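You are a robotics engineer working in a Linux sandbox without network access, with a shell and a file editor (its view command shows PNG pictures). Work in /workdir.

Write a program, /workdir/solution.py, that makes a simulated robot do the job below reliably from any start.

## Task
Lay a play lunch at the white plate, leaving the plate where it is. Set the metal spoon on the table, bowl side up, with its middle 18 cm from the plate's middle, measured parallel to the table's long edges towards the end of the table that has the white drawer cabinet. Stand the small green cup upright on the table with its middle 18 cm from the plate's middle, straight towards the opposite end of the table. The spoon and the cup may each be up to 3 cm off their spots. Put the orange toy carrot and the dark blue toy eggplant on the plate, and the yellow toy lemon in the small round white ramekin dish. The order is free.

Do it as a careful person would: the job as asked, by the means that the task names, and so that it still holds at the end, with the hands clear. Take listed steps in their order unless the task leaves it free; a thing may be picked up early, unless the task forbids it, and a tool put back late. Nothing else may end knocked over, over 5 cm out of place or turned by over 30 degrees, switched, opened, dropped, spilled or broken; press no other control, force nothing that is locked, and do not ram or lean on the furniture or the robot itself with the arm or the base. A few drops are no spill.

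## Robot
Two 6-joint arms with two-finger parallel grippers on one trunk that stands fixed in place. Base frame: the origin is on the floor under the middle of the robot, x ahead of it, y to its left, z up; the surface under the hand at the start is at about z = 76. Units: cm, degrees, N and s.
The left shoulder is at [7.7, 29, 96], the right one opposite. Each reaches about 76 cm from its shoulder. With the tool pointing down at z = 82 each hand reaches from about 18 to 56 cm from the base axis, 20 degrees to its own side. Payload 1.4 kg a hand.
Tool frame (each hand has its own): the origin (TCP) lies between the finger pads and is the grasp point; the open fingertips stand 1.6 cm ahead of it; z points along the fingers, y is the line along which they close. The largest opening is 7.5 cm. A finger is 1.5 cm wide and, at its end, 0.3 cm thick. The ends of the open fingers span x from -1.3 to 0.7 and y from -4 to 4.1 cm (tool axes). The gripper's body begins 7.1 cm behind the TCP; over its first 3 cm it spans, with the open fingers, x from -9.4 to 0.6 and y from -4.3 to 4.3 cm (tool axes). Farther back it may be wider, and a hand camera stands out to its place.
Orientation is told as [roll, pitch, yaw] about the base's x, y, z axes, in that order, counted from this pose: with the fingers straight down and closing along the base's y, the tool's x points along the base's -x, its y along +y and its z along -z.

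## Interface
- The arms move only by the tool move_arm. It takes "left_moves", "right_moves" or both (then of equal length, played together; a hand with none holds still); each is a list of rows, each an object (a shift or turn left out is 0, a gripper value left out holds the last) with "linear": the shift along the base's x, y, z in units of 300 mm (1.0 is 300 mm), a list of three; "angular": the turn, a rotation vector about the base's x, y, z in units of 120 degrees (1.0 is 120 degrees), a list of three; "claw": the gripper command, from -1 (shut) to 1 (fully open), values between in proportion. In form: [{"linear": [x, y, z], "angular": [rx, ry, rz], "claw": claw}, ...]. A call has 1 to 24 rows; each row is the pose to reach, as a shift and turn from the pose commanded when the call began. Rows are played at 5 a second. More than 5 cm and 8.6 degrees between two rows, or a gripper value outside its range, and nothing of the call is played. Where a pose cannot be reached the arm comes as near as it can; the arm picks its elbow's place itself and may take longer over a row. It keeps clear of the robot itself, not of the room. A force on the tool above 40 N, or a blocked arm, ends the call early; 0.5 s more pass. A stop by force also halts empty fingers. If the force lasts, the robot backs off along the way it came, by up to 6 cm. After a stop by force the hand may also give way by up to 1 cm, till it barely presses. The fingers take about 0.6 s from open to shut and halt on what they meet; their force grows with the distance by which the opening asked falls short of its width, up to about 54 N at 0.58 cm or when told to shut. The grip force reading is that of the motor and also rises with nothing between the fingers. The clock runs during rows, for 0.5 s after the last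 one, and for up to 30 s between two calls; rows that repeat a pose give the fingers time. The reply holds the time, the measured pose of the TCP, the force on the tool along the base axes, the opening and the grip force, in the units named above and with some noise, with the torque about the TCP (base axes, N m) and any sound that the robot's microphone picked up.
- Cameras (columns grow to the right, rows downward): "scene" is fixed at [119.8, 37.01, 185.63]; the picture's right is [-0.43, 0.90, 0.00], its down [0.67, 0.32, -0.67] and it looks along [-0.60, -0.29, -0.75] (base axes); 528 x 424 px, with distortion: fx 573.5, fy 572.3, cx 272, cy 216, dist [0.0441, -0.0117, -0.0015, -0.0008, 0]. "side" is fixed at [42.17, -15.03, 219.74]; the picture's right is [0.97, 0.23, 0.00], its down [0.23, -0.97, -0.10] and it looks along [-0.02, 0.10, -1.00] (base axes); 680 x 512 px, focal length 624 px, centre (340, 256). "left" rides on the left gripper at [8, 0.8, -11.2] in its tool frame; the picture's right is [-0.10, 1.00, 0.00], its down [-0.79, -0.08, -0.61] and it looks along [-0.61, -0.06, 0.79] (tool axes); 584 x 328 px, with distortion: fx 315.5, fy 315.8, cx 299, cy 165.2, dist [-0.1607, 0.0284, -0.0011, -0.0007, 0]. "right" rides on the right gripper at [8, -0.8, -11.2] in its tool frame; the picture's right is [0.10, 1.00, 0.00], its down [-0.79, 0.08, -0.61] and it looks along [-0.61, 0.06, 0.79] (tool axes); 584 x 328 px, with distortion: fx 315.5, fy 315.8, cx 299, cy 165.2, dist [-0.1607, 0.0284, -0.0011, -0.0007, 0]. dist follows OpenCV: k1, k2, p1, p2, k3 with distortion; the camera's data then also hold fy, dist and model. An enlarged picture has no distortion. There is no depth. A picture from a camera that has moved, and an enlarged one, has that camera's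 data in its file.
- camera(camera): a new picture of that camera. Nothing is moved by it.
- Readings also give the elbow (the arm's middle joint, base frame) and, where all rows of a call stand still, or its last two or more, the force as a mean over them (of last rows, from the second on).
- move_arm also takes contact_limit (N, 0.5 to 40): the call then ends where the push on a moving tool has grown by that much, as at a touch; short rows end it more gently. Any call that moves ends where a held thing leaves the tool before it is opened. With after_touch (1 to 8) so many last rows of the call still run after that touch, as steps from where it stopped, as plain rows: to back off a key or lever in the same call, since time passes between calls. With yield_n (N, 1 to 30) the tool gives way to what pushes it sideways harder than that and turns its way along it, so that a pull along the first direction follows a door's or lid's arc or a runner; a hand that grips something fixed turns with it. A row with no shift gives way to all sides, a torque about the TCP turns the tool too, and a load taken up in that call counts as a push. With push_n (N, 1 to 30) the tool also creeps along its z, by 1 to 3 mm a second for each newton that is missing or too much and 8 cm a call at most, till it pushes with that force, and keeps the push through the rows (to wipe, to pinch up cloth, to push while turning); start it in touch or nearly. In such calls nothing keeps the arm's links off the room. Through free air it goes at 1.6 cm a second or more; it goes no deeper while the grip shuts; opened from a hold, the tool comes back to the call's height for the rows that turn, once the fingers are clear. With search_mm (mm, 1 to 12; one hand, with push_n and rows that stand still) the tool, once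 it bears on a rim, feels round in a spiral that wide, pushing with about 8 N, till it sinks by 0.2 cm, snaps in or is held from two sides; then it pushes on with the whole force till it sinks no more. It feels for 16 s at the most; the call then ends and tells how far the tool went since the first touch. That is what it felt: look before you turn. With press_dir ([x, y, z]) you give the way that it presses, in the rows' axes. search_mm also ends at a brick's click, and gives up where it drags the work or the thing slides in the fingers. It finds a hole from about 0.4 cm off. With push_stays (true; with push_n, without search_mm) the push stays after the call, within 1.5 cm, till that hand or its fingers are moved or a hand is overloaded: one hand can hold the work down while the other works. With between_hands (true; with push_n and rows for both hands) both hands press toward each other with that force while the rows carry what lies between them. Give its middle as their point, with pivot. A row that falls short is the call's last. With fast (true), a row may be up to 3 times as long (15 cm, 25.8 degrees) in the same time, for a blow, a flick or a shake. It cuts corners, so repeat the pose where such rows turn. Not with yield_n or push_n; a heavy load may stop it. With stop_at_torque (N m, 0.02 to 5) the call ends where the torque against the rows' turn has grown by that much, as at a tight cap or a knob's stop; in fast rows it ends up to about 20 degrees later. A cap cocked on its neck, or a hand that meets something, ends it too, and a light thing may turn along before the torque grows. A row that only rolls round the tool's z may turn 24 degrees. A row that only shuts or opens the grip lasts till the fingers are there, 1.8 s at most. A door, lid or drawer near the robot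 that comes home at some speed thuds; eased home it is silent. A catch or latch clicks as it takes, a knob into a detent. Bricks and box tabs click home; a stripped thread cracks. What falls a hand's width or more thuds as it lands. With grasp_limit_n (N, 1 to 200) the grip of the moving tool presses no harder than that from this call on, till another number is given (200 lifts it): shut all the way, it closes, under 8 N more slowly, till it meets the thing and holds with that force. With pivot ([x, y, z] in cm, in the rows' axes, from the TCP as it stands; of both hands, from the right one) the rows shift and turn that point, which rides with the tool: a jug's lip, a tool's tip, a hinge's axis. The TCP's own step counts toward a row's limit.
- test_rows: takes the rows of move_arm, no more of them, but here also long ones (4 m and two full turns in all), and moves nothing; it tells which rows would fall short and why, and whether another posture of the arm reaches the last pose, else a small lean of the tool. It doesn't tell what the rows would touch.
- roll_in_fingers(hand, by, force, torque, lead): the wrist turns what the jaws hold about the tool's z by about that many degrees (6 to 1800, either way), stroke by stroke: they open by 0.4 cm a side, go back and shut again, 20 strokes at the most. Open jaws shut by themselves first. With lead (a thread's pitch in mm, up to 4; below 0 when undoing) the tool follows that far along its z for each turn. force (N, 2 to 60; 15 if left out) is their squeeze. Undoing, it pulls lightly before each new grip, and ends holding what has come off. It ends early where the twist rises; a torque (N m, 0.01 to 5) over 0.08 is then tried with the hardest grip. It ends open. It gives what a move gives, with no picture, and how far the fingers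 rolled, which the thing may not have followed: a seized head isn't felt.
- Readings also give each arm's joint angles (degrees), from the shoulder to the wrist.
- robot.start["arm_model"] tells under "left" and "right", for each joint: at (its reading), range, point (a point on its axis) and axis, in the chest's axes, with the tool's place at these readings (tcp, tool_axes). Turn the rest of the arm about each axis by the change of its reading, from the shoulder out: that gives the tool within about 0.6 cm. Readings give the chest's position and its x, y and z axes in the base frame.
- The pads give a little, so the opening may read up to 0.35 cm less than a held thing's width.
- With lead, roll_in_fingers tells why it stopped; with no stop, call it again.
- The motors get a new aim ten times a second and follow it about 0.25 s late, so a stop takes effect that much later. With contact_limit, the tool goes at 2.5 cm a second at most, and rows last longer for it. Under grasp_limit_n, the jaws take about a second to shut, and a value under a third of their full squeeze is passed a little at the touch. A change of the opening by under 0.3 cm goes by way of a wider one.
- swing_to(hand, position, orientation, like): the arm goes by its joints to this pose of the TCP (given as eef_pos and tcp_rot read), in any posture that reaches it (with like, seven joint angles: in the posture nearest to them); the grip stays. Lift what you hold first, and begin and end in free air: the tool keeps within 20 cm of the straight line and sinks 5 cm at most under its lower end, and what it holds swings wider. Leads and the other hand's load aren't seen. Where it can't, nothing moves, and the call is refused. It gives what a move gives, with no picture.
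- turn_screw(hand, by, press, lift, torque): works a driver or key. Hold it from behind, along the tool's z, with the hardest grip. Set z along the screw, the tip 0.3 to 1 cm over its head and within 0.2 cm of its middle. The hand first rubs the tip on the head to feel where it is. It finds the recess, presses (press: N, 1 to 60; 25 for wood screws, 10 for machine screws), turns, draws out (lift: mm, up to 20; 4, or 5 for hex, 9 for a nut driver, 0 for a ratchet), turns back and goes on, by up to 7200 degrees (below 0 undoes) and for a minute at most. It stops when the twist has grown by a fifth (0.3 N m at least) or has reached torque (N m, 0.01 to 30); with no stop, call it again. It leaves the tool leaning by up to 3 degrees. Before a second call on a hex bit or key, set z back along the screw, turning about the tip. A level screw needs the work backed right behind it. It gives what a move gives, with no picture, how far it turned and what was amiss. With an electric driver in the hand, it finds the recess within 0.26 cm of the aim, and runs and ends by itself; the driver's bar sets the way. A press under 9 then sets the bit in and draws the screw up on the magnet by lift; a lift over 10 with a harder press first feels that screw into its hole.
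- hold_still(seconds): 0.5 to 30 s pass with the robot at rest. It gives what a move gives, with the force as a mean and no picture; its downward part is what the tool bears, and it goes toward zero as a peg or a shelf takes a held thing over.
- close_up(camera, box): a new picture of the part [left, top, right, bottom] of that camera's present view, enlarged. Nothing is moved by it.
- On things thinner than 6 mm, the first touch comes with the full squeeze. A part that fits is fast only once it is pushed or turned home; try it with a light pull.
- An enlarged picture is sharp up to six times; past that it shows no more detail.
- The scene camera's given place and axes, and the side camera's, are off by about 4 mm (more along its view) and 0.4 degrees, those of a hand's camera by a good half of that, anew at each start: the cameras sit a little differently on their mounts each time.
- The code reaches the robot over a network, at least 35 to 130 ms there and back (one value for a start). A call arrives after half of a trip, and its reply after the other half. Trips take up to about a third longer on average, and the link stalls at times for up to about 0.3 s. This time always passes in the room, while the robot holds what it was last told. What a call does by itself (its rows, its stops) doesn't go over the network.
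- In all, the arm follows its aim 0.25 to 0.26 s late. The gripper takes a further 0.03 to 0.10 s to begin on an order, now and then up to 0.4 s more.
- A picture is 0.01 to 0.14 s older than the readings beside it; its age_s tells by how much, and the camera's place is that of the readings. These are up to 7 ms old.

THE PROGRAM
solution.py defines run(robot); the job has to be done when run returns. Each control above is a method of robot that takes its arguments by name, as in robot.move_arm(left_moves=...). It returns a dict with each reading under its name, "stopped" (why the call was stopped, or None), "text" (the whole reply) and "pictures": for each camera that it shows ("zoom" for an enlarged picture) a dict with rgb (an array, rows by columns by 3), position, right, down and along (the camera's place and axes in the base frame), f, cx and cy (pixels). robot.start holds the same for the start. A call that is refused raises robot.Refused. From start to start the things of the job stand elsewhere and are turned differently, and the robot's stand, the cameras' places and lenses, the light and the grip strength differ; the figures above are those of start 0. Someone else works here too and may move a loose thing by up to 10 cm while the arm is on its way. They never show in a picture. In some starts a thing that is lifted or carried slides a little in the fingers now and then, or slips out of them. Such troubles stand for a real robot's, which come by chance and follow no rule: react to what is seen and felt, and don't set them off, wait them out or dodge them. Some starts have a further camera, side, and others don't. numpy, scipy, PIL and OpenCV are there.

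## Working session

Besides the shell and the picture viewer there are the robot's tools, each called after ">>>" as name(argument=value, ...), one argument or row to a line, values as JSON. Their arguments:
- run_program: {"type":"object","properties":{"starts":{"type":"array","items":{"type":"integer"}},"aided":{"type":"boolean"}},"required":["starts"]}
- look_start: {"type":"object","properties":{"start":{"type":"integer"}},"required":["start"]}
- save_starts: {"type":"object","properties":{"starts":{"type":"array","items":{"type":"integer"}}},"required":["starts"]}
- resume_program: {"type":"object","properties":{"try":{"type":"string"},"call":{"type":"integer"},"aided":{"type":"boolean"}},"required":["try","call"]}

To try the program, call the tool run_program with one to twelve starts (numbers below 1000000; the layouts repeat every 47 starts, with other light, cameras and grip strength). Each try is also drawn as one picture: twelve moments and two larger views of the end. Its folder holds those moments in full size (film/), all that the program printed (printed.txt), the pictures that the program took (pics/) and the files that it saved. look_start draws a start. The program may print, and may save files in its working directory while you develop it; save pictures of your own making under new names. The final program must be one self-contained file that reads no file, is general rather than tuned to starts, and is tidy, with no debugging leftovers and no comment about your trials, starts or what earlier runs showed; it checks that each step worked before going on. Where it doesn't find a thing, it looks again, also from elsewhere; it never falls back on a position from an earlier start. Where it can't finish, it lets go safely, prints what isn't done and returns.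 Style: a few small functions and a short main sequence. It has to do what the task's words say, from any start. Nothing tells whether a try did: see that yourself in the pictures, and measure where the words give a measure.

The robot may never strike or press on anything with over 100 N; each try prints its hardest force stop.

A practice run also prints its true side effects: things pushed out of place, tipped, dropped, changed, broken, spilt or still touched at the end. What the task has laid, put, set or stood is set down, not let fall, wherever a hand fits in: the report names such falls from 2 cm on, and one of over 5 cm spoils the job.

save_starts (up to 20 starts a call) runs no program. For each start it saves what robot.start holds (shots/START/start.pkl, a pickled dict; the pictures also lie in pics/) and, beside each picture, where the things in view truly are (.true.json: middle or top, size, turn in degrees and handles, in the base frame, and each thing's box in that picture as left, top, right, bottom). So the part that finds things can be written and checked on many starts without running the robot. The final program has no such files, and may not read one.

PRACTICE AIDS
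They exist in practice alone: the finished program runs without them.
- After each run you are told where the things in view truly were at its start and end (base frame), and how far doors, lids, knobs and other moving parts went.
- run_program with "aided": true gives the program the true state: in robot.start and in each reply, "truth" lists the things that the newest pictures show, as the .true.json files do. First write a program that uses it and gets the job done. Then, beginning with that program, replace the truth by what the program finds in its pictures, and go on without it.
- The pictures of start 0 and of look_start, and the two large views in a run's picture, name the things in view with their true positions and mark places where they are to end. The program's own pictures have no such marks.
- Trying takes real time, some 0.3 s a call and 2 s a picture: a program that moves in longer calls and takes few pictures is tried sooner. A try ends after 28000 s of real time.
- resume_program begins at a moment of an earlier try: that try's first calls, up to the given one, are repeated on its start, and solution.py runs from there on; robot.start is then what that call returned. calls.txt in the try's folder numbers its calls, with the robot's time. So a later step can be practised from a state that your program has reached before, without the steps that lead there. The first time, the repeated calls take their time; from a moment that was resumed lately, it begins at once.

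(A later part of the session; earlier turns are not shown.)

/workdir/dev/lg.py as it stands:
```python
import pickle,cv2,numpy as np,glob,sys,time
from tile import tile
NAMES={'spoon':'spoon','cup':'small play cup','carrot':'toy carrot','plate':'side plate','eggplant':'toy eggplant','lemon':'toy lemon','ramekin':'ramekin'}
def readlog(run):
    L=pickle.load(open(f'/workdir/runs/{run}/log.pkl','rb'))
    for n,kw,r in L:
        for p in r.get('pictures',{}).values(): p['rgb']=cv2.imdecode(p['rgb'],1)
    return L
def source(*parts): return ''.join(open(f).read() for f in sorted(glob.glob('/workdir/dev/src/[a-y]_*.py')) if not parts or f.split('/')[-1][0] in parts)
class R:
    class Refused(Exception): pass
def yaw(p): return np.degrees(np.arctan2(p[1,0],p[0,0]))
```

>>> run_program(
  starts=[114,69,68,61,64,57,96,66,70,80,103,77],
  aided=true,
)

```text
start 114: the program ran to its end; ended at 398 s after 282 calls; force stops 0; side effects: none; picture: runs/019_start114/film.png
truly, at the start (base frame, cm): spoon middle [50.1, -17.9, 76.9], turned -30.0 degrees; work table top [90.0, -25.0, 76.0], turned -90.0 degrees; small play cup middle [38.3, 26.9, 79.0], turned -138.0 degrees; toy carrot middle [34.4, 0.5, 78.0], turned -161.0 degrees; side plate middle [75.5, -2.4, 77.0], turned -90.0 degrees; toy eggplant middle [43.3, 9.7, 77.6], turned -38.0 degrees; toy lemon middle [39.4, -30.2, 78.5], turned 122.0 degrees; ramekin middle [52.1, -33.6, 78.3], turned -108.0 degrees
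truly, at the end (base frame, cm): spoon middle [75.4, -19.8, 76.9], turned 10.0 degrees; work table top [90.0, -25.0, 76.0], turned -90.0 degrees; small play cup middle [75.4, 15.3, 79.0], turned 171.0 degrees; toy carrot middle [72.3, -0.3, 78.6], turned -153.0 degrees; side plate middle [75.5, -2.4, 77.0], turned -90.0 degrees; toy eggplant middle [72.8, -5.3, 78.3], turned -157.0 degrees; toy lemon middle [52.0, -33.7, 79.3], turned -170.0 degrees; ramekin middle [52.1, -33.6, 78.3], turned -108.0 degrees
The lunch is laid.
real 1109 cpu 135 calls 349

start 69: the program ran to its end; ended at 505 s after 371 calls; force stops 0; side effects: none; picture: runs/019_start69/film.png
truly, at the start (base frame, cm): spoon middle [33.5, -4.7, 76.9], turned -30.0 degrees; work table top [85.0, -25.0, 76.0], turned -90.0 degrees; small play cup middle [52.5, 35.2, 79.0], turned 164.0 degrees; toy carrot middle [29.9, 8.8, 78.0], turned 156.0 degrees; side plate middle [71.0, 1.3, 77.0], turned -90.0 degrees; toy eggplant middle [30.0, 28.0, 77.6], turned 155.0 degrees; toy lemon middle [41.0, -34.0, 78.5], turned 165.0 degrees; ramekin middle [57.8, -44.3, 78.3], turned 111.0 degrees
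truly, at the end (base frame, cm): spoon middle [70.0, -16.7, 76.9], turned 10.0 degrees; work table top [85.0, -25.0, 76.0], turned -90.0 degrees; small play cup middle [70.7, 19.8, 79.0], turned 148.0 degrees; toy carrot middle [67.7, 0.0, 78.6], turned 162.0 degrees; side plate middle [71.0, 1.3, 77.0], turned -90.0 degrees; toy eggplant middle [68.8, 3.3, 78.1], turned 165.0 degrees; toy lemon middle [57.7, -44.3, 79.3], turned 170.0 degrees; ramekin middle [57.8, -44.3, 78.3], turned 111.0 degrees; recorder power switch middle [32.9, -87.9, 82.4], turned to -11.0 degrees (shut -11.0, open 11.0)
truly, parts that move: recorder power switch turns from -11 (shut) to 11 (open) degrees: -11 at the start, -11 to -11 on the way, -11 at the end
Setback: the spoon is not in the fingers
Setback: the right arm stopped early (stopped in row 13 (right hand): the held thing left the tool; the commanded pose is now the measured one)
The lunch is laid.
real 1350 cpu 156 calls 463

start 68: the program ran to its end; ended at 257 s after 197 calls; force stops 0; side effects: none; picture: runs/019_start68/film.png
truly, at the start (base frame, cm): spoon middle [27.6, -10.2, 76.9], turned -30.0 degrees; work table top [80.0, -20.0, 76.0], turned -90.0 degrees; small play cup middle [49.8, 36.4, 79.0], turned -64.0 degrees; toy carrot middle [32.6, 17.5, 78.0], turned 173.0 degrees; side plate middle [57.2, 18.8, 77.0], turned -90.0 degrees; toy eggplant middle [23.7, 25.2, 77.6], turned -171.0 degrees; toy lemon middle [38.7, -30.1, 78.5], turned -64.0 degrees; ramekin middle [49.8, -35.0, 78.3], turned 98.0 degrees
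truly, at the end (base frame, cm): spoon middle [27.6, -10.2, 76.9], turned -30.0 degrees; work table top [80.0, -20.0, 76.0], turned -90.0 degrees; small play cup middle [56.6, 36.6, 79.0], turned -57.0 degrees; toy carrot middle [54.2, 16.9, 78.6], turned 150.0 degrees; side plate middle [57.2, 18.8, 77.0], turned -90.0 degrees; toy eggplant middle [59.9, 21.0, 78.2], turned -80.0 degrees; toy lemon middle [49.6, -35.1, 79.3], turned 1.0 degrees; ramekin middle [49.8, -35.0, 78.3], turned 98.0 degrees; recorder power switch middle [27.9, -82.9, 82.4], turned to -11.0 degrees (shut -11.0, open 11.0)
truly, parts that move: recorder power switch turns from -11 (shut) to 11 (open) degrees: -11 at the start, -11 to -11 on the way, -11 at the end; tilt lock knob turns from 0 (shut) to 90 (open) degrees: 0 at the start, 0 to 0 on the way, 0 at the end; camera pan head turns from 0 (shut) to 35 (open) degrees: -0 at the start, -0 to -0 on the way, -0 at the end
no side
Not done: spoon
real 767 cpu 82 calls 246

start 61: the program ran to its end; ended at 324 s after 241 calls; force stops 0; side effects: none; picture: runs/019_start61/film.png
truly, at the start (base frame, cm): spoon middle [39.8, -7.1, 76.9], turned -30.0 degrees; work table top [90.0, -20.0, 76.0], turned -90.0 degrees; small play cup middle [44.4, 35.8, 79.0], turned 101.0 degrees; toy carrot middle [33.8, 9.4, 78.0], turned 61.0 degrees; side plate middle [70.3, 18.4, 77.0], turned -90.0 degrees; toy eggplant middle [44.2, 25.9, 77.6], turned -164.0 degrees; toy lemon middle [40.7, -22.7, 78.5], turned -28.0 degrees; ramekin middle [54.5, -37.2, 78.3], turned -62.0 degrees
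truly, at the end (base frame, cm): spoon middle [69.9, 0.6, 76.9], turned -21.0 degrees; work table top [90.0, -20.0, 76.0], turned -90.0 degrees; small play cup middle [70.4, 36.4, 79.0], turned 105.0 degrees; toy carrot middle [69.6, 21.1, 78.6], turned -171.0 degrees; side plate middle [70.3, 18.4, 77.0], turned -90.0 degrees; toy eggplant middle [70.7, 15.4, 78.2], turned -169.0 degrees; toy lemon middle [54.3, -37.5, 79.3], turned -41.0 degrees; ramekin middle [54.3, -37.3, 78.3], turned -61.0 degrees; recorder power switch middle [37.9, -82.9, 82.4], turned to -11.0 degrees (shut -11.0, open 11.0); memory stick middle [43.9, -82.9, 83.9], turned -90.0 degrees
truly, parts that move: recorder power switch turns from -11 (shut) to 11 (open) degrees: -11 at the start, -11 to -11 on the way, -11 at the end
no side
Setback: the spoon is not in the fingers
The lunch is laid.
real 913 cpu 95 calls 299

start 64: the program ran to its end; ended at 355 s after 264 calls; force stops 0; side effects: none; picture: runs/019_start64/film.png
truly, at the start (base frame, cm): spoon middle [32.5, -16.1, 76.9], turned -30.0 degrees; work table top [85.0, -25.0, 76.0], turned -90.0 degrees; small play cup middle [51.4, 26.3, 79.0], turned 97.0 degrees; toy carrot middle [38.7, 3.6, 78.0], turned -161.0 degrees; side plate middle [67.0, -6.0, 77.0], turned -90.0 degrees; toy eggplant middle [48.1, 14.9, 77.6], turned 99.0 degrees; toy lemon middle [34.2, -36.1, 78.5], turned -98.0 degrees; ramekin middle [46.4, -30.2, 78.3], turned 165.0 degrees
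truly, at the end (base frame, cm): spoon middle [64.8, -24.0, 76.9], turned 10.0 degrees; work table top [85.0, -25.0, 76.0], turned -90.0 degrees; small play cup middle [67.2, 11.5, 79.0], turned 81.0 degrees; toy carrot middle [63.3, -4.8, 78.6], turned -142.0 degrees; side plate middle [67.0, -6.0, 77.0], turned -90.0 degrees; toy eggplant middle [67.5, -9.3, 78.2], turned -139.0 degrees; toy lemon middle [46.5, -30.0, 79.3], turned 31.0 degrees; ramekin middle [46.4, -30.2, 78.3], turned 165.0 degrees
truly, parts that move: recorder power switch turns from -11 (shut) to 11 (open) degrees: -11 at the start, -11 to -11 on the way, -11 at the end
no side
Setback: the spoon is not where it was
The lunch is laid.
real 1017 cpu 110 calls 327

start 57: the program ran to its end; ended at 304 s after 230 calls; force stops 0; side effects: none; picture: runs/019_start57/film.png
truly, at the start (base frame, cm): spoon middle [31.5, -0.9, 76.9], turned -30.0 degrees; work table top [85.0, -20.0, 76.0], turned -90.0 degrees; small play cup middle [46.1, 40.0, 79.0], turned 28.0 degrees; toy carrot middle [27.7, 19.8, 78.0], turned 83.0 degrees; side plate middle [68.2, 11.7, 77.0], turned -90.0 degrees; toy eggplant middle [36.5, 33.7, 77.6], turned -99.0 degrees; toy lemon middle [34.5, -33.4, 78.5], turned -20.0 degrees; ramekin middle [46.5, -28.6, 78.3], turned -44.0 degrees
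truly, at the end (base frame, cm): spoon middle [66.8, -6.4, 76.9], turned 20.0 degrees; work table top [85.0, -20.0, 76.0], turned -90.0 degrees; small play cup middle [67.8, 30.2, 79.0], turned 20.0 degrees; toy carrot middle [65.2, 10.6, 78.6], turned 149.0 degrees; side plate middle [68.2, 11.7, 77.0], turned -90.0 degrees; toy eggplant middle [69.9, 14.7, 78.2], turned 141.0 degrees; toy lemon middle [46.4, -28.5, 79.3], turned 31.0 degrees; ramekin middle [46.5, -28.6, 78.3], turned -44.0 degrees; recorder power switch middle [32.9, -82.9, 82.4], turned to -11.0 degrees (shut -11.0, open 11.0)
truly, parts that move: recorder power switch turns from -11 (shut) to 11 (open) degrees: -11 at the start, -11 to -11 on the way, -11 at the end
no side
Setback: the spoon is not where it was
The lunch is laid.
real 861 cpu 89 calls 284

start 96: the program ran to its end; ended at 312 s after 235 calls; force stops 0; side effects: none; picture: runs/019_start96/film.png
truly, at the start (base frame, cm): spoon middle [37.9, -11.4, 76.9], turned -30.0 degrees; work table top [90.0, -30.0, 76.0], turned -90.0 degrees; small play cup middle [60.6, 27.1, 79.0], turned 134.0 degrees; toy carrot middle [51.9, 4.5, 78.0], turned -24.0 degrees; side plate middle [68.0, -16.0, 77.0], turned -90.0 degrees; toy eggplant middle [39.2, 19.8, 77.6], turned 20.0 degrees; toy lemon middle [32.2, -36.9, 78.5], turned -77.0 degrees; ramekin middle [45.9, -39.6, 78.3], turned 46.0 degrees
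truly, at the end (base frame, cm): spoon middle [67.8, -33.2, 76.9], turned 0.0 degrees; work table top [90.0, -30.0, 76.0], turned -90.0 degrees; small play cup middle [68.0, 2.0, 79.0], turned 121.0 degrees; toy carrot middle [66.9, -12.3, 78.6], turned 20.0 degrees; side plate middle [68.0, -16.0, 77.0], turned -90.0 degrees; toy eggplant middle [67.6, -18.2, 78.2], turned -1.0 degrees; toy lemon middle [45.8, -39.7, 79.3], turned -60.0 degrees; ramekin middle [45.9, -39.6, 78.3], turned 47.0 degrees
no side
Setback: the right arm stopped early (stopped in row 1 (right hand): the held thing left the tool; the commanded pose is now the measured one)
The lunch is laid.
real 848 cpu 92 calls 292

start 66: the program ran to its end; ended at 334 s after 236 calls; force stops 0; side effects: none; picture: runs/019_start66/film.png
truly, at the start (base frame, cm): spoon middle [41.6, -8.9, 76.9], turned -30.0 degrees; work table top [90.0, -30.0, 76.0], turned -90.0 degrees; small play cup middle [54.0, 18.7, 79.0], turned -159.0 degrees; toy carrot middle [44.9, 5.2, 78.0], turned 167.0 degrees; side plate middle [67.3, 0.4, 77.0], turned -90.0 degrees; toy eggplant middle [35.1, 15.0, 77.6], turned -64.0 degrees; toy lemon middle [43.6, -39.3, 78.5], turned -27.0 degrees; ramekin middle [62.0, -45.3, 78.3], turned -87.0 degrees
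truly, at the end (base frame, cm): spoon middle [66.8, -17.7, 76.9], turned 9.0 degrees; work table top [90.0, -30.0, 76.0], turned -90.0 degrees; small play cup middle [67.1, 18.2, 79.0], turned -155.0 degrees; toy carrot middle [63.7, -1.0, 78.6], turned 141.0 degrees; side plate middle [67.3, 0.4, 77.0], turned -90.0 degrees; toy eggplant middle [67.1, 3.8, 78.2], turned -31.0 degrees; toy lemon middle [61.7, -44.9, 79.3], turned -31.0 degrees; ramekin middle [61.9, -45.3, 78.3], turned -87.0 degrees
no side
Setback: the spoon is not where it was
The lunch is laid.
real 921 cpu 94 calls 290

start 70: the program ran to its end; ended at 344 s after 261 calls; force stops 0; side effects: none; picture: runs/019_start70/film.png
truly, at the start (base frame, cm): spoon middle [31.5, -12.5, 76.9], turned -30.0 degrees; work table top [85.0, -25.0, 76.0], turned -90.0 degrees; small play cup middle [47.0, 29.5, 79.0], turned -137.0 degrees; toy carrot middle [30.6, 4.7, 78.0], turned -110.0 degrees; side plate middle [63.8, -5.9, 77.0], turned -90.0 degrees; toy eggplant middle [29.0, 25.0, 77.6], turned -121.0 degrees; toy lemon middle [37.8, -36.7, 78.5], turned -147.0 degrees; ramekin middle [53.1, -41.4, 78.3], turned -94.0 degrees
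truly, at the end (base frame, cm): spoon middle [61.9, -24.2, 76.9], turned -1.0 degrees; work table top [85.0, -25.0, 76.0], turned -90.0 degrees; small play cup middle [63.8, 12.8, 79.0], turned -156.0 degrees; toy carrot middle [62.6, -3.2, 78.6], turned -165.0 degrees; side plate middle [63.8, -5.9, 77.0], turned -90.0 degrees; toy eggplant middle [64.6, -9.2, 78.2], turned -160.0 degrees; toy lemon middle [53.4, -41.8, 79.3], turned 170.0 degrees; ramekin middle [53.0, -41.5, 78.3], turned -93.0 degrees; recorder power switch middle [32.9, -87.9, 82.4], turned to -11.0 degrees (shut -11.0, open 11.0)
truly, parts that move: recorder power switch turns from -11 (shut) to 11 (open) degrees: -11 at the start, -11 to -11 on the way, -11 at the end
The lunch is laid.
real 930 cpu 107 calls 319

start 80: the program ran to its end; ended at 335 s after 252 calls; force stops 0; side effects: none; picture: runs/019_start80/film.png
truly, at the start (base frame, cm): spoon middle [32.6, -24.9, 76.9], turned -30.0 degrees; work table top [85.0, -30.0, 76.0], turned -90.0 degrees; small play cup middle [44.0, 17.9, 79.0], turned 86.0 degrees; toy carrot middle [34.0, 8.2, 78.0], turned 100.0 degrees; side plate middle [69.5, -6.3, 77.0], turned -90.0 degrees; toy eggplant middle [34.5, 25.5, 77.6], turned -118.0 degrees; toy lemon middle [37.9, -46.5, 78.5], turned -56.0 degrees; ramekin middle [58.6, -42.9, 78.3], turned -2.0 degrees
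truly, at the end (base frame, cm): spoon middle [69.3, -24.4, 76.9], turned 1.0 degrees; work table top [85.0, -30.0, 76.0], turned -90.0 degrees; small play cup middle [68.8, 11.4, 79.0], turned 86.0 degrees; toy carrot middle [70.1, -9.4, 78.6], turned 9.0 degrees; side plate middle [69.5, -6.3, 77.0], turned -90.0 degrees; toy eggplant middle [69.1, -3.0, 78.2], turned -163.0 degrees; toy lemon middle [58.8, -43.0, 79.3], turned 2.0 degrees; ramekin middle [58.6, -42.9, 78.3], turned -2.0 degrees
no side
The lunch is laid.
real 970 cpu 90 calls 310

start 103: the program ran to its end; ended at 310 s after 228 calls; force stops 0; side effects: none; picture: runs/019_start103/film.png
truly, at the start (base frame, cm): spoon middle [33.5, -2.7, 76.9], turned -30.0 degrees; work table top [85.0, -20.0, 76.0], turned -90.0 degrees; small play cup middle [40.4, 32.9, 79.0], turned -34.0 degrees; toy carrot middle [37.1, 12.0, 78.0], turned 0.0 degrees; side plate middle [61.6, 9.8, 77.0], turned -90.0 degrees; toy eggplant middle [36.8, 20.3, 77.6], turned -85.0 degrees; toy lemon middle [33.7, -16.1, 78.5], turned -89.0 degrees; ramekin middle [53.6, -36.0, 78.3], turned 113.0 degrees
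truly, at the end (base frame, cm): spoon middle [61.2, -8.1, 76.9], turned 10.0 degrees; work table top [85.0, -20.0, 76.0], turned -90.0 degrees; small play cup middle [61.6, 27.5, 79.0], turned -37.0 degrees; toy carrot middle [61.9, 12.5, 78.6], turned -9.0 degrees; side plate middle [61.6, 9.8, 77.0], turned -90.0 degrees; toy eggplant middle [58.0, 8.9, 78.2], turned -43.0 degrees; toy lemon middle [53.4, -36.1, 79.3], turned -160.0 degrees; ramekin middle [53.6, -36.0, 78.3], turned 114.0 degrees; recorder power switch middle [32.9, -82.9, 82.4], turned to -11.0 degrees (shut -11.0, open 11.0)
truly, parts that move: recorder power switch turns from -11 (shut) to 11 (open) degrees: -11 at the start, -11 to -11 on the way, -11 at the end
The lunch is laid.
real 911 cpu 101 calls 277

start 77: the program ran to its end; ended at 281 s after 215 calls; force stops 0; side effects: none; picture: runs/019_start77/film.png
truly, at the start (base frame, cm): spoon middle [38.3, -19.7, 76.9], turned -30.0 degrees; work table top [85.0, -25.0, 76.0], turned -90.0 degrees; small play cup middle [47.2, 31.2, 79.0], turned -98.0 degrees; toy carrot middle [29.5, -0.4, 78.0], turned 93.0 degrees; side plate middle [56.1, 7.6, 77.0], turned -90.0 degrees; toy eggplant middle [42.0, 14.7, 77.6], turned -79.0 degrees; toy lemon middle [34.9, -33.7, 78.5], turned -155.0 degrees; ramekin middle [46.6, -33.9, 78.3], turned 175.0 degrees
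truly, at the end (base frame, cm): spoon middle [56.0, -10.4, 76.9], turned 10.0 degrees; work table top [85.0, -25.0, 76.0], turned -90.0 degrees; small play cup middle [55.9, 25.5, 79.0], turned -111.0 degrees; toy carrot middle [56.2, 10.8, 78.6], turned 171.0 degrees; side plate middle [56.1, 7.6, 77.0], turned -90.0 degrees; toy eggplant middle [54.2, 5.0, 78.2], turned -30.0 degrees; toy lemon middle [46.3, -34.0, 79.3], turned 119.0 degrees; ramekin middle [46.4, -33.9, 78.3], turned 176.0 degrees; recorder power switch middle [32.9, -87.9, 82.4], turned to -11.0 degrees (shut -11.0, open 11.0)
truly, parts that move: recorder power switch turns from -11 (shut) to 11 (open) degrees: -11 at the start, -11 to -11 on the way, -11 at the end
The lunch is laid.
real 804 cpu 92 calls 264
```

```bash
cd /workdir; ls; ls dev dev/src; ls runs | tail -30; wc -l dev/src/* solution.py
```

```text
__pycache__
dev
pics
runs
shots
solution.py
start0
dev:
base.py
build.sh
chk.py
colstat.py
common.py
cs2.py
d1.png
ds.py
ed.py
ev.py
exp1.py
exp2.py
exp3.py
exp4.py
exp5.py
fake.py
final.sh
fitm.py
fm2.py
fr.py
hv.py
hv2.py
kin.py
lg.py
links.txt
mc.py
mkds.py
o0.txt
o1.txt
rb.py
reg.py
reg2.py
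reg_004_start0.pkl
reg_004_start13.pkl
reg_004_start6.pkl
reg_far_start13.pkl
rel.py
rp.py
s1.png
s2.png
sc.py
seg.py
sh.py
sheet.py
sl.py
src
st.py
t.png
t2.png
t3.png
t58.py
t58b.py
tb.py
tc.py
tile.py
tl.py
tl2.py
tp.py
ts.py
tt.py
tv.py
tv2.py
tv3.py
vf.py
zv.py

dev/src:
a_geom.py
b_arm.py
c_vision.py
d_table.py
e_scene.py
f_plan.py
g_act.py
z_debug.py
017_start74
017_start75
017_start94
017_start95
017_start97
018_start152
018_start199
018_start238
018_start246
018_start48
018_start49
018_start51
018_start52
018_start53
018_start54
018_start55
018_start56
019_start103
019_start114
019_start57
019_start61
019_start64
019_start66
019_start68
019_start69
019_start70
019_start77
019_start80
019_start96
far_start13
   136 dev/src/a_geom.py
   156 dev/src/b_arm.py
   217 dev/src/c_vision.py
   106 dev/src/d_table.py
   194 dev/src/e_scene.py
   187 dev/src/f_plan.py
   256 dev/src/g_act.py
    34 dev/src/z_debug.py
  1286 solution.py
  2572 total
```

```bash
cd /workdir/dev; python3 sh.py 019_start68 | cut -c1-260 | head -80; python3 ev.py $(ls ../runs | grep ^019)
```

```text
===== 019_start68
54 49.8 look scene missing ['eggplant']
57 85.7 look left missing ['eggplant']
60 87.6 look left missing ['eggplant']
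63 89.5 look left missing ['eggplant']
66 91.0 look left missing ['eggplant']
69 93.2 look left missing ['eggplant']
72 94.9 look left missing ['eggplant']
76 97.7 look right missing ['eggplant']
79 99.6 look right missing ['eggplant']
82 101.5 look right missing []
85 105.4 PLAN carrot left tilt 10 
88 110.7    target carrot at [32.03 17.72 75.98] d [-0.13  0.07 -0.02] rot [ 0. -0. -1.] sup 0.92 vis 1.00 w  true [32.6, 17.5, 78.0]
91 112.3    target carrot at [32.06 17.78 75.91] d [-0.1   0.13 -0.09] rot [-0. -0. -1.] sup 0.91 vis 1.00 w  true [32.6, 17.5, 78.0]
94 115.2 reach {'kind': 'carrot', 'error': array([-0.12, -0.  , -0.06])}
96 117.2    grip w 3.84 tool [29.81 18.1  78.  ] short 0.17
99 118.2 lifted {'kind': 'carrot', 'view': None, 'dz': np.float64(1.72)}
103 122.1 carried {'kind': 'carrot', 'view': None, 'width': 3.84}
108 127.1    put [53.55 16.99 76.79] short 0.12 true [54.1, 16.9, 78.9]
120 133.9 look scene missing []
122 133.9 PLAN eggplant left tilt 20 
125 143.4    target eggplant at [22.56 25.52 76.1 ] d [-0.23  0.13  0.1 ] rot [-0. -0.  1.] sup 1.00 vis 0.86 w  true [23.7, 25.2, 77.6]
128 144.9    target eggplant at [22.5  25.5  76.02] d [-0.3   0.12  0.02] rot [-0. -0.  1.] sup 1.00 vis 0.87 w  true [23.7, 25.2, 77.6]
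131 147.8 reach {'kind': 'eggplant', 'error': array([-0.02, -0.06, -0.09])}
133 149.8    grip w 3.01 tool [20.93 25.19 77.91] short 0.39
136 150.8 lifted {'kind': 'eggplant', 'view': None, 'dz': np.float64(1.72)}
140 155.8 carried {'kind': 'eggplant', 'view': None, 'width': 3.01}
150 169.2    put [59.32 20.72 76.43] short 0.29 true [59.9, 21.0, 78.2]
162 176.3 look scene missing []
164 176.3 PLAN lemon right tilt 10 
167 185.6    target lemon at [ 37.79 -29.92  76.03] d [0.09 0.09 0.03] rot [-0.  0. -1.] sup 1.00 vis 1.00 w  true [38.7, -30.1, 78.5]
170 187.2    target lemon at [ 37.72 -30.06  76.01] d [ 0.02 -0.05  0.  ] rot [ 0.  0. -1.] sup 1.00 vis 1.00 w  true [38.7, -30.1, 78.5]
176 193.7 reach {'kind': 'lemon', 'error': array([-0.06, -0.01,  0.1 ])}
178 195.6    grip w 5.0 tool [ 37.45 -29.65  79.1 ] short 0.13
181 196.6 lifted {'kind': 'lemon', 'view': None, 'dz': np.float64(1.75)}
184 199.6 carried {'kind': 'lemon', 'view': None, 'width': 5.0}
186 199.6    target ramekin at [ 48.94 -35.13  75.79] d [ 0.17 -0.19 -0.21] rot [ 0. -0. -1.] sup 1.00 vis 0.66 w  true [49.8, -35.0, 78.3]
190 208.5    put [ 48.64 -35.12  77.39] short 0.17 true [49.7, -35.1, 80.0]
202 214.2 look scene missing []
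204 214.2 PLAN cup left tilt 20 
207 223.5    target cup at [49.16 36.72 76.09] d [0.02 0.23 0.09] rot [-0. -0. -2.] sup 1.00 vis 1.00 w  true [49.8, 36.4, 79.0]
210 225.1    target cup at [49.25 36.77 76.11] d [0.1  0.27 0.11] rot [-0. -0. -6.] sup 1.00 vis 1.00 w  true [49.8, 36.4, 79.0]
213 228.1 reach {'kind': 'cup', 'error': array([0.08, 0.08, 0.05])}
215 229.6    grip w 5.91 tool [49.25 36.78 80.53] short 0.44
218 230.8 lifted {'kind': 'cup', 'view': None, 'dz': np.float64(2.02)}
222 234.1 carried {'kind': 'cup', 'view': None, 'width': 5.91}
229 242.5    put [56.57 37.01 76.15] short 0.17 true [56.6, 36.6, 79.0]
241 248.5 look scene missing []
start103 spoon 0.4 cup 0.3 car 2.7 egg 3.7 lem 0.2 plate 0.0 ram 0.0 falls ['lem0.7'] weak []  
start114 spoon 0.6 cup 0.3 car 3.8 egg 4.0 lem 0.1 plate 0.0 ram 0.0 falls ['lem1.0', 'egg0.6'] weak []  
start57 spoon 1.4 cup 0.6 car 3.2 egg 3.4 lem 0.1 plate 0.0 ram 0.0 falls ['lem0.6'] weak ['spo0.48'] [(227, 'the spoon is not where')] 
start61 spoon 0.4 cup 0.1 car 2.8 egg 3.0 lem 0.2 plate 0.0 ram 0.2 falls ['car1.8', 'lem0.8'] weak [] [(243, 'the spoon is not in th')] [(52, 'scene', ['cup']), (55, 'left', [])]
start64 spoon 2.2 cup 0.5 car 3.9 egg 3.3 lem 0.2 plate 0.0 ram 0.0 falls ['lem0.8'] weak ['spo0.00'] [(273, 'the spoon is not where')] 
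start66 spoon 0.5 cup 0.3 car 3.9 egg 3.4 lem 0.4 plate 0.0 ram 0.1 falls [] weak ['spo0.56'] [(186, 'the spoon is not where')] 
start68 spoon 31.6 cup 0.6 car 3.6 egg 3.5 lem 0.2 plate 0.0 ram 0.0 falls ['lem0.7'] weak []  [(54, 'scene', ['eggplant']), (57, 'left', ['eggplant']), (60, 'left', ['eggplant'])]
start69 spoon 1.0 cup 0.6 car 3.5 egg 3.0 lem 0.1 plate 0.0 ram 0.0 falls [] weak ['car0.74'] [(279, 'the spoon is not in th'), (310, 'SLIP')] 
start70 spoon 1.9 cup 0.7 car 3.0 egg 3.4 lem 0.5 plate 0.0 ram 0.1 falls ['lem0.9'] weak []  
start77 spoon 0.1 cup 0.2 car 3.2 egg 3.2 lem 0.1 plate 0.0 ram 0.2 falls ['lem0.7'] weak []  
start80 spoon 0.2 cup 0.8 car 3.2 egg 3.3 lem 0.2 plate 0.0 ram 0.0 falls ['lem0.7'] weak []  
start96 spoon 0.8 cup 0.0 car 3.9 egg 2.2 lem 0.1 plate 0.0 ram 0.0 falls ['lem1.1'] weak [] [(239, 'SLIP')] 
```

```bash
cd /workdir/dev; cat src/f_plan.py
```

```text
# ---------------------------------------------------------------- planning

# x, z: where the pads take the thing; width: its width there; gap: how much wider the fingers
# open to let go; height: how far above the table it is let go; slack: how far from its goal it may be put.
Grip = namedtuple("Grip", "x z width gap height slack")
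GRIPS = {"carrot": Grip(1.7, 1.6, 3.9, 1.2, 0.65, 4.6), "eggplant": Grip(1.2, 1.3, 3.0, 1.2, 0.65, 4.6),
         "lemon": Grip(0, 2.6, 5.1, 0.6, 1.5, 0), "cup": Grip(0, 3.9, 6.0, 1.5, 0, 1.2),
         "spoon": Grip(-1.5, 1.0, 0.8, 1.6, 0, 1.2)}
# In the tool frame: the middle of the pads, and the line along which the hand's camera last sees a thing.
PAD = np.array([-0.3, 0, 0.6])
SIGHTLINE = np.linspace(PAD, (8, 0, -15.5), 12)
TILTS = (-20, -10, 0, 10, 20, 30, 38, 44, 50, 55, 60)
STANDOFF, HOPELESS = 7.5, 100.0
# The tool takes a thing at its pose @ stance @ hold. places: where it may be put, if not at its goal.
Plan = namedtuple("Plan", "arm stance hold opening places")
Places = namedtuple("Places", "poses costs height")


class Relief:
    """The heights of all that a hand must keep clear of, apart from one thing."""
    CELL, CORNER, SIZE = 0.25, np.array([-50, -120]), (680, 960)

    def __init__(self, scene, without=None):
        grid = np.stack(np.indices(self.SIZE), -1) * self.CELL + self.CORNER
        heights = scene.level(grid).astype(np.float32)
        clutter = scene.table.clutter
        blocks = list(scene.beam) + [rings("z", (0, 14, 6)) + arm.base for arm in scene.arms.values()]
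        blocks += [placed(pose, part) for kind, pose in scene.things.items()
                   if kind not in DISHES + (without,) for part in SHAPES[kind].parts]
        heights[self.cells(clutter)] = TABLE_Z + 4
        for block in blocks:
            outline = cv2.convexHull(np.stack(self.cells(block)[::-1], 1).astype(np.int32))
            heights = np.maximum(heights, cv2.fillConvexPoly(np.zeros_like(heights), outline, block[:, 2].max()))
        self.widened = {cells: cv2.dilate(heights, cv2.getStructuringElement(cv2.MORPH_ELLIPSE, (2 * cells + 1,) * 2))
                        for cells in (0, 2, 4, 10)}

    def cells(self, points):
        index = np.round((points[..., :2] - self.CORNER) / self.CELL).astype(int)
        return tuple(np.clip(index[..., i], 0, self.SIZE[i] - 1) for i in (0, 1))

    def lift(self, poses, points, margin=0.0):
        """How far points must rise at each pose to clear all that lies within margin of them."""
        points = placed(poses, points)
        return (self.widened[round(margin / self.CELL)][self.cells(points)] - points[..., 2]).max(-1)


def hand_points(opening):
    return np.vstack(gripper_parts(opening) + [HAND_CAMERA])


def thing_points(kind):
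    return np.vstack([part[::3] if len(part) > 36 else part for part in solid(kind)])


def awkwardness(scene, arm, tools):
    """The cost of tool poses: joints near their ends, a stretched or leaning arm, a wrist off the table."""
    joints = arm.inverse(tools)
    room = np.minimum(joints - arm.low, arm.high - joints)
    wrist = (tools @ (0, 0, -20, 1))[..., :3]
    astray = np.minimum(-scene.table.margin(wrist) - 3, length(wrist[..., :2] - arm.base[:2]) - 28) > 0
    return (3 * np.exp(-room / 9).sum(-1) + 3 * np.exp(-room[..., 2] / 18) + ((joints[..., 4] - 90) / 30) ** 2
            + (joints[..., 5] / 150) ** 2 + 6 * astray + HOPELESS * (room.min(-1) < 3))


def holds(kind):
    """Tool poses in the thing's frame for taking it, with their costs."""
    grip = GRIPS[kind]
    side, tilt = np.array(list(product((0, 180) if kind in VEGETABLES + ("spoon",) else (0,), TILTS))).T
    tools = shift(grip.x, 0, grip.z) @ turn("z", side) @ turn("y", 180 - tilt) @ shift(*-PAD)
    lowest = placed(tools, gripper_parts(0)[0])[..., 2].min(-1)
    return shift(z=np.maximum((0.1 if kind == "spoon" else 0.3) - lowest, 0)) @ tools, ((tilt - 15) / 35) ** 2


def stances(kind):
    """The turns that leave a thing's shape as it is."""
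    return turn("z", np.arange(0, 360, {"cup": 15, "lemon": 180}.get(kind, 360)))


def openings(kind):
    """How wide the fingers may stand on the way in, each with its cost."""
    return {min(GRIPS[kind].width + spare, FULL_OPENING): cost for spare, cost in ((1.5, 4), (2.8, 0))}


def pick_costs(scene, relief, arm, tools, opening):
    """The cost of reaching in to these tool poses: an awkward arm, a crowded way, a blocked view."""
    backs = tools[..., None, :, :] @ shift(z=-np.linspace(0, STANDOFF, 4))
    crowded = [relief.lift(backs, hand_points(opening), margin).max(-1) > 0.1 for margin in (0, 0.5, 1)]
    return (awkwardness(scene, arm, backs).max(-1) + np.tensordot((HOPELESS, 5, 1.5), crowded, 1)
            + 2 * np.maximum(relief.lift(tools, HAND_CAMERA, 1) + 1, 0) + 5 * (relief.lift(tools, SIGHTLINE) > -0.3))


def goal_places(scene, kind):
    """The poses in which a thing would lie as asked."""
    grip, goal = GRIPS[kind], scene.goal(kind)
    steps = np.linspace(-grip.slack, grip.slack, 7 if kind in VEGETABLES else 5 if grip.slack else 1)
    x, y, yaw = np.array([row for row in product(steps, steps, range(0, 360, 10))
                          if np.hypot(*row[:2]) <= grip.slack]).T
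    poses = goal @ turn("z", yaw) @ shift(x, y)
    if kind in VEGETABLES:
        # Each leaves half of the plate to the other.
        costs = 0.8 * (abs(y) - 3) ** 2 + 0.15 * x ** 2
    else:
        costs = 3 * (x ** 2 + y ** 2)
    if kind == "spoon":
        costs = costs + 3 * (poses[:, :3, 0] @ scene.table.along) ** 2
    return Places(poses, costs, grip.height)


def free_poses(scene, relief, kind):
    """Poses on the bare table about halfway between a thing and its goal."""
    middle, steps = (scene.things[kind] + scene.goal(kind))[:3, 3] / 2, range(-24, 25, 6)
    x, y, yaw = np.array(list(product(steps, steps, range(0, 360, 30)))).T
    poses = shift(middle[0] + x, middle[1] + y, TABLE_Z) @ turn("z", yaw)
    return poses[(scene.table.margin(poses[:, :3, 3]) > 8) & (relief.lift(poses, thing_points(kind), 2.5) < 0.05)]


def pitched_places(kind, places):
    """The places with the thing level and, if it is long, leaning a little either way; and their costs."""
    poses, costs, height = places
    pitches = np.array([0, -6, 6, -12, 12] if kind in VEGETABLES else [0, -5, 5] if kind == "spoon" else [0])
    leaning = turn("y", pitches)
    leaning = shift(z=height - placed(leaning, thing_points(kind))[..., 2].min(-1)) @ leaning
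    extra = abs(pitches) / 5 + 4 * abs(leaning[:, 2, 3] - height)
    return (poses[:, None] @ leaning).reshape(-1, 4, 4), (costs[:, None] + extra).ravel()


def put_options(scene, relief, arm, kind, hold, places, near=None):
    """The best tool poses for setting a thing down that is held so, with their costs."""
    things, costs = pitched_places(kind, places)
    costs = costs + awkwardness(scene, arm, things @ hold)
    if near is not None:
        distance, angle = changes(near, things @ hold)
        costs = costs + 0.3 * length(distance[:, :2]) + length(angle) / 15
    best = np.argsort(costs)[:700]
    things, costs, tools = things[best], costs[best], things[best] @ hold
    in_dish, hand = places.height > 0, hand_points(GRIPS[kind].width + GRIPS[kind].gap)
    # How much higher it must be let go for the thing to rest, and for the hand to be clear; then with room to spare.
    rest, spare_rest = (np.maximum(relief.lift(things, thing_points(kind), margin), 0) for margin in (0, 1))
    clear, spare_clear = (np.maximum(relief.lift(tools, hand, margin) + 0.1 * in_dish, rest) for margin in (0, 0.5))
    clear = np.maximum(clear, relief.lift(tools, HAND_CAMERA, 1) + 0.4)
    tight = np.clip(spare_clear - clear, 0, 2) + np.minimum(spare_rest - rest, 3)
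    unfit = (rest > 0.8) | (clear > 1.3) if in_dish else (rest > 0.05) | (clear > 0.3)
    return shift(z=clear) @ tools, costs + 4 * clear + tight + HOPELESS * unfit


def plans(scene, kind):
    """Ways to bring a thing to its goal, best first; by way of a spot in between where that is far easier."""
    relief, goal, options = Relief(scene, kind), goal_places(scene, kind), []
    for arm, (hold, cost) in product(scene.arms.values(), list(zip(*holds(kind)))):
        put = put_options(scene, relief, arm, kind, hold, goal)[1].min()
        for opening, extra in openings(kind).items():
            picks = cost + extra + pick_costs(scene, relief, arm, scene.things[kind] @ stances(kind) @ hold, opening)
            options.append((picks.min(), put, Plan(arm, stances(kind)[picks.argmin()], hold, opening, None)))
    ranked = [(pick + put, plan) for pick, put, plan in options]
    if min(cost for cost, _ in ranked) > 18:
        ranked += relay_plans(scene, relief, kind, options)
    return [(cost, plan) for cost, plan in sorted(ranked, key=lambda option: option[0]) if cost < HOPELESS]


def relay_plans(scene, relief, kind, options):
    """Plans that lay a thing where it is easily taken again, from (pick cost, put cost, plan) options."""
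    poses = free_poses(scene, relief, kind)
    if not len(poses):
        return []
    onward = np.min([min(put, 40) + pick_costs(scene, relief, plan.arm, poses @ plan.hold, plan.opening)
                     for _, put, plan in sorted(options, key=lambda option: option[1])[:8]], 0)
    places = Places(poses, onward + 11, 0.0)
    return [(pick + put_options(scene, relief, plan.arm, kind, plan.hold, places)[1].min(),
             plan._replace(places=places)) for pick, _, plan in sorted(options, key=lambda option: option[0])[:6]]


def route(relief, arm, start, end, points, clearance):
    """Joint angles from start to end that keep the points clear: round tall things rather than over them."""
    tools, part = arm.forward(np.linspace(start, end, 40)), np.linspace(0, 1, 40)
    tools[:, 2, 3] = np.linspace(*tools[[0, -1], 2, 3], len(tools))
    bulges = np.array(list(product((0, -5, 5, -10, 10), repeat=2)))
    tools = shift(*bulges.T[..., None] * np.sin(np.pi * part)) @ tools
    near_end = np.minimum(apart(tools, tools[:, :1]), apart(tools, tools[:, -1:])) < 3
    lifts = np.where(near_end, relief.lift(tools, points, 1), relief.lift(tools, points, 2.5))
    lifts = np.clip(lifts + clearance, 0, 15)
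    tools[..., 2, 3] = np.max((tools[..., 2, 3] + lifts)[:, None] - apart(tools[:, :, None], tools[:, None]), -1)
    joints = arm.inverse(tools)
    strain = np.maximum(np.maximum(arm.low + 3 - joints, joints - arm.high + 3), 0).max((1, 2))
    best = np.argmin(lifts.max(1) + 2 * lifts.mean(1) + 0.25 * length(bulges) + 2 * strain)
    return np.vstack([np.clip(joints[best], arm.low, arm.high - 2), end])
```

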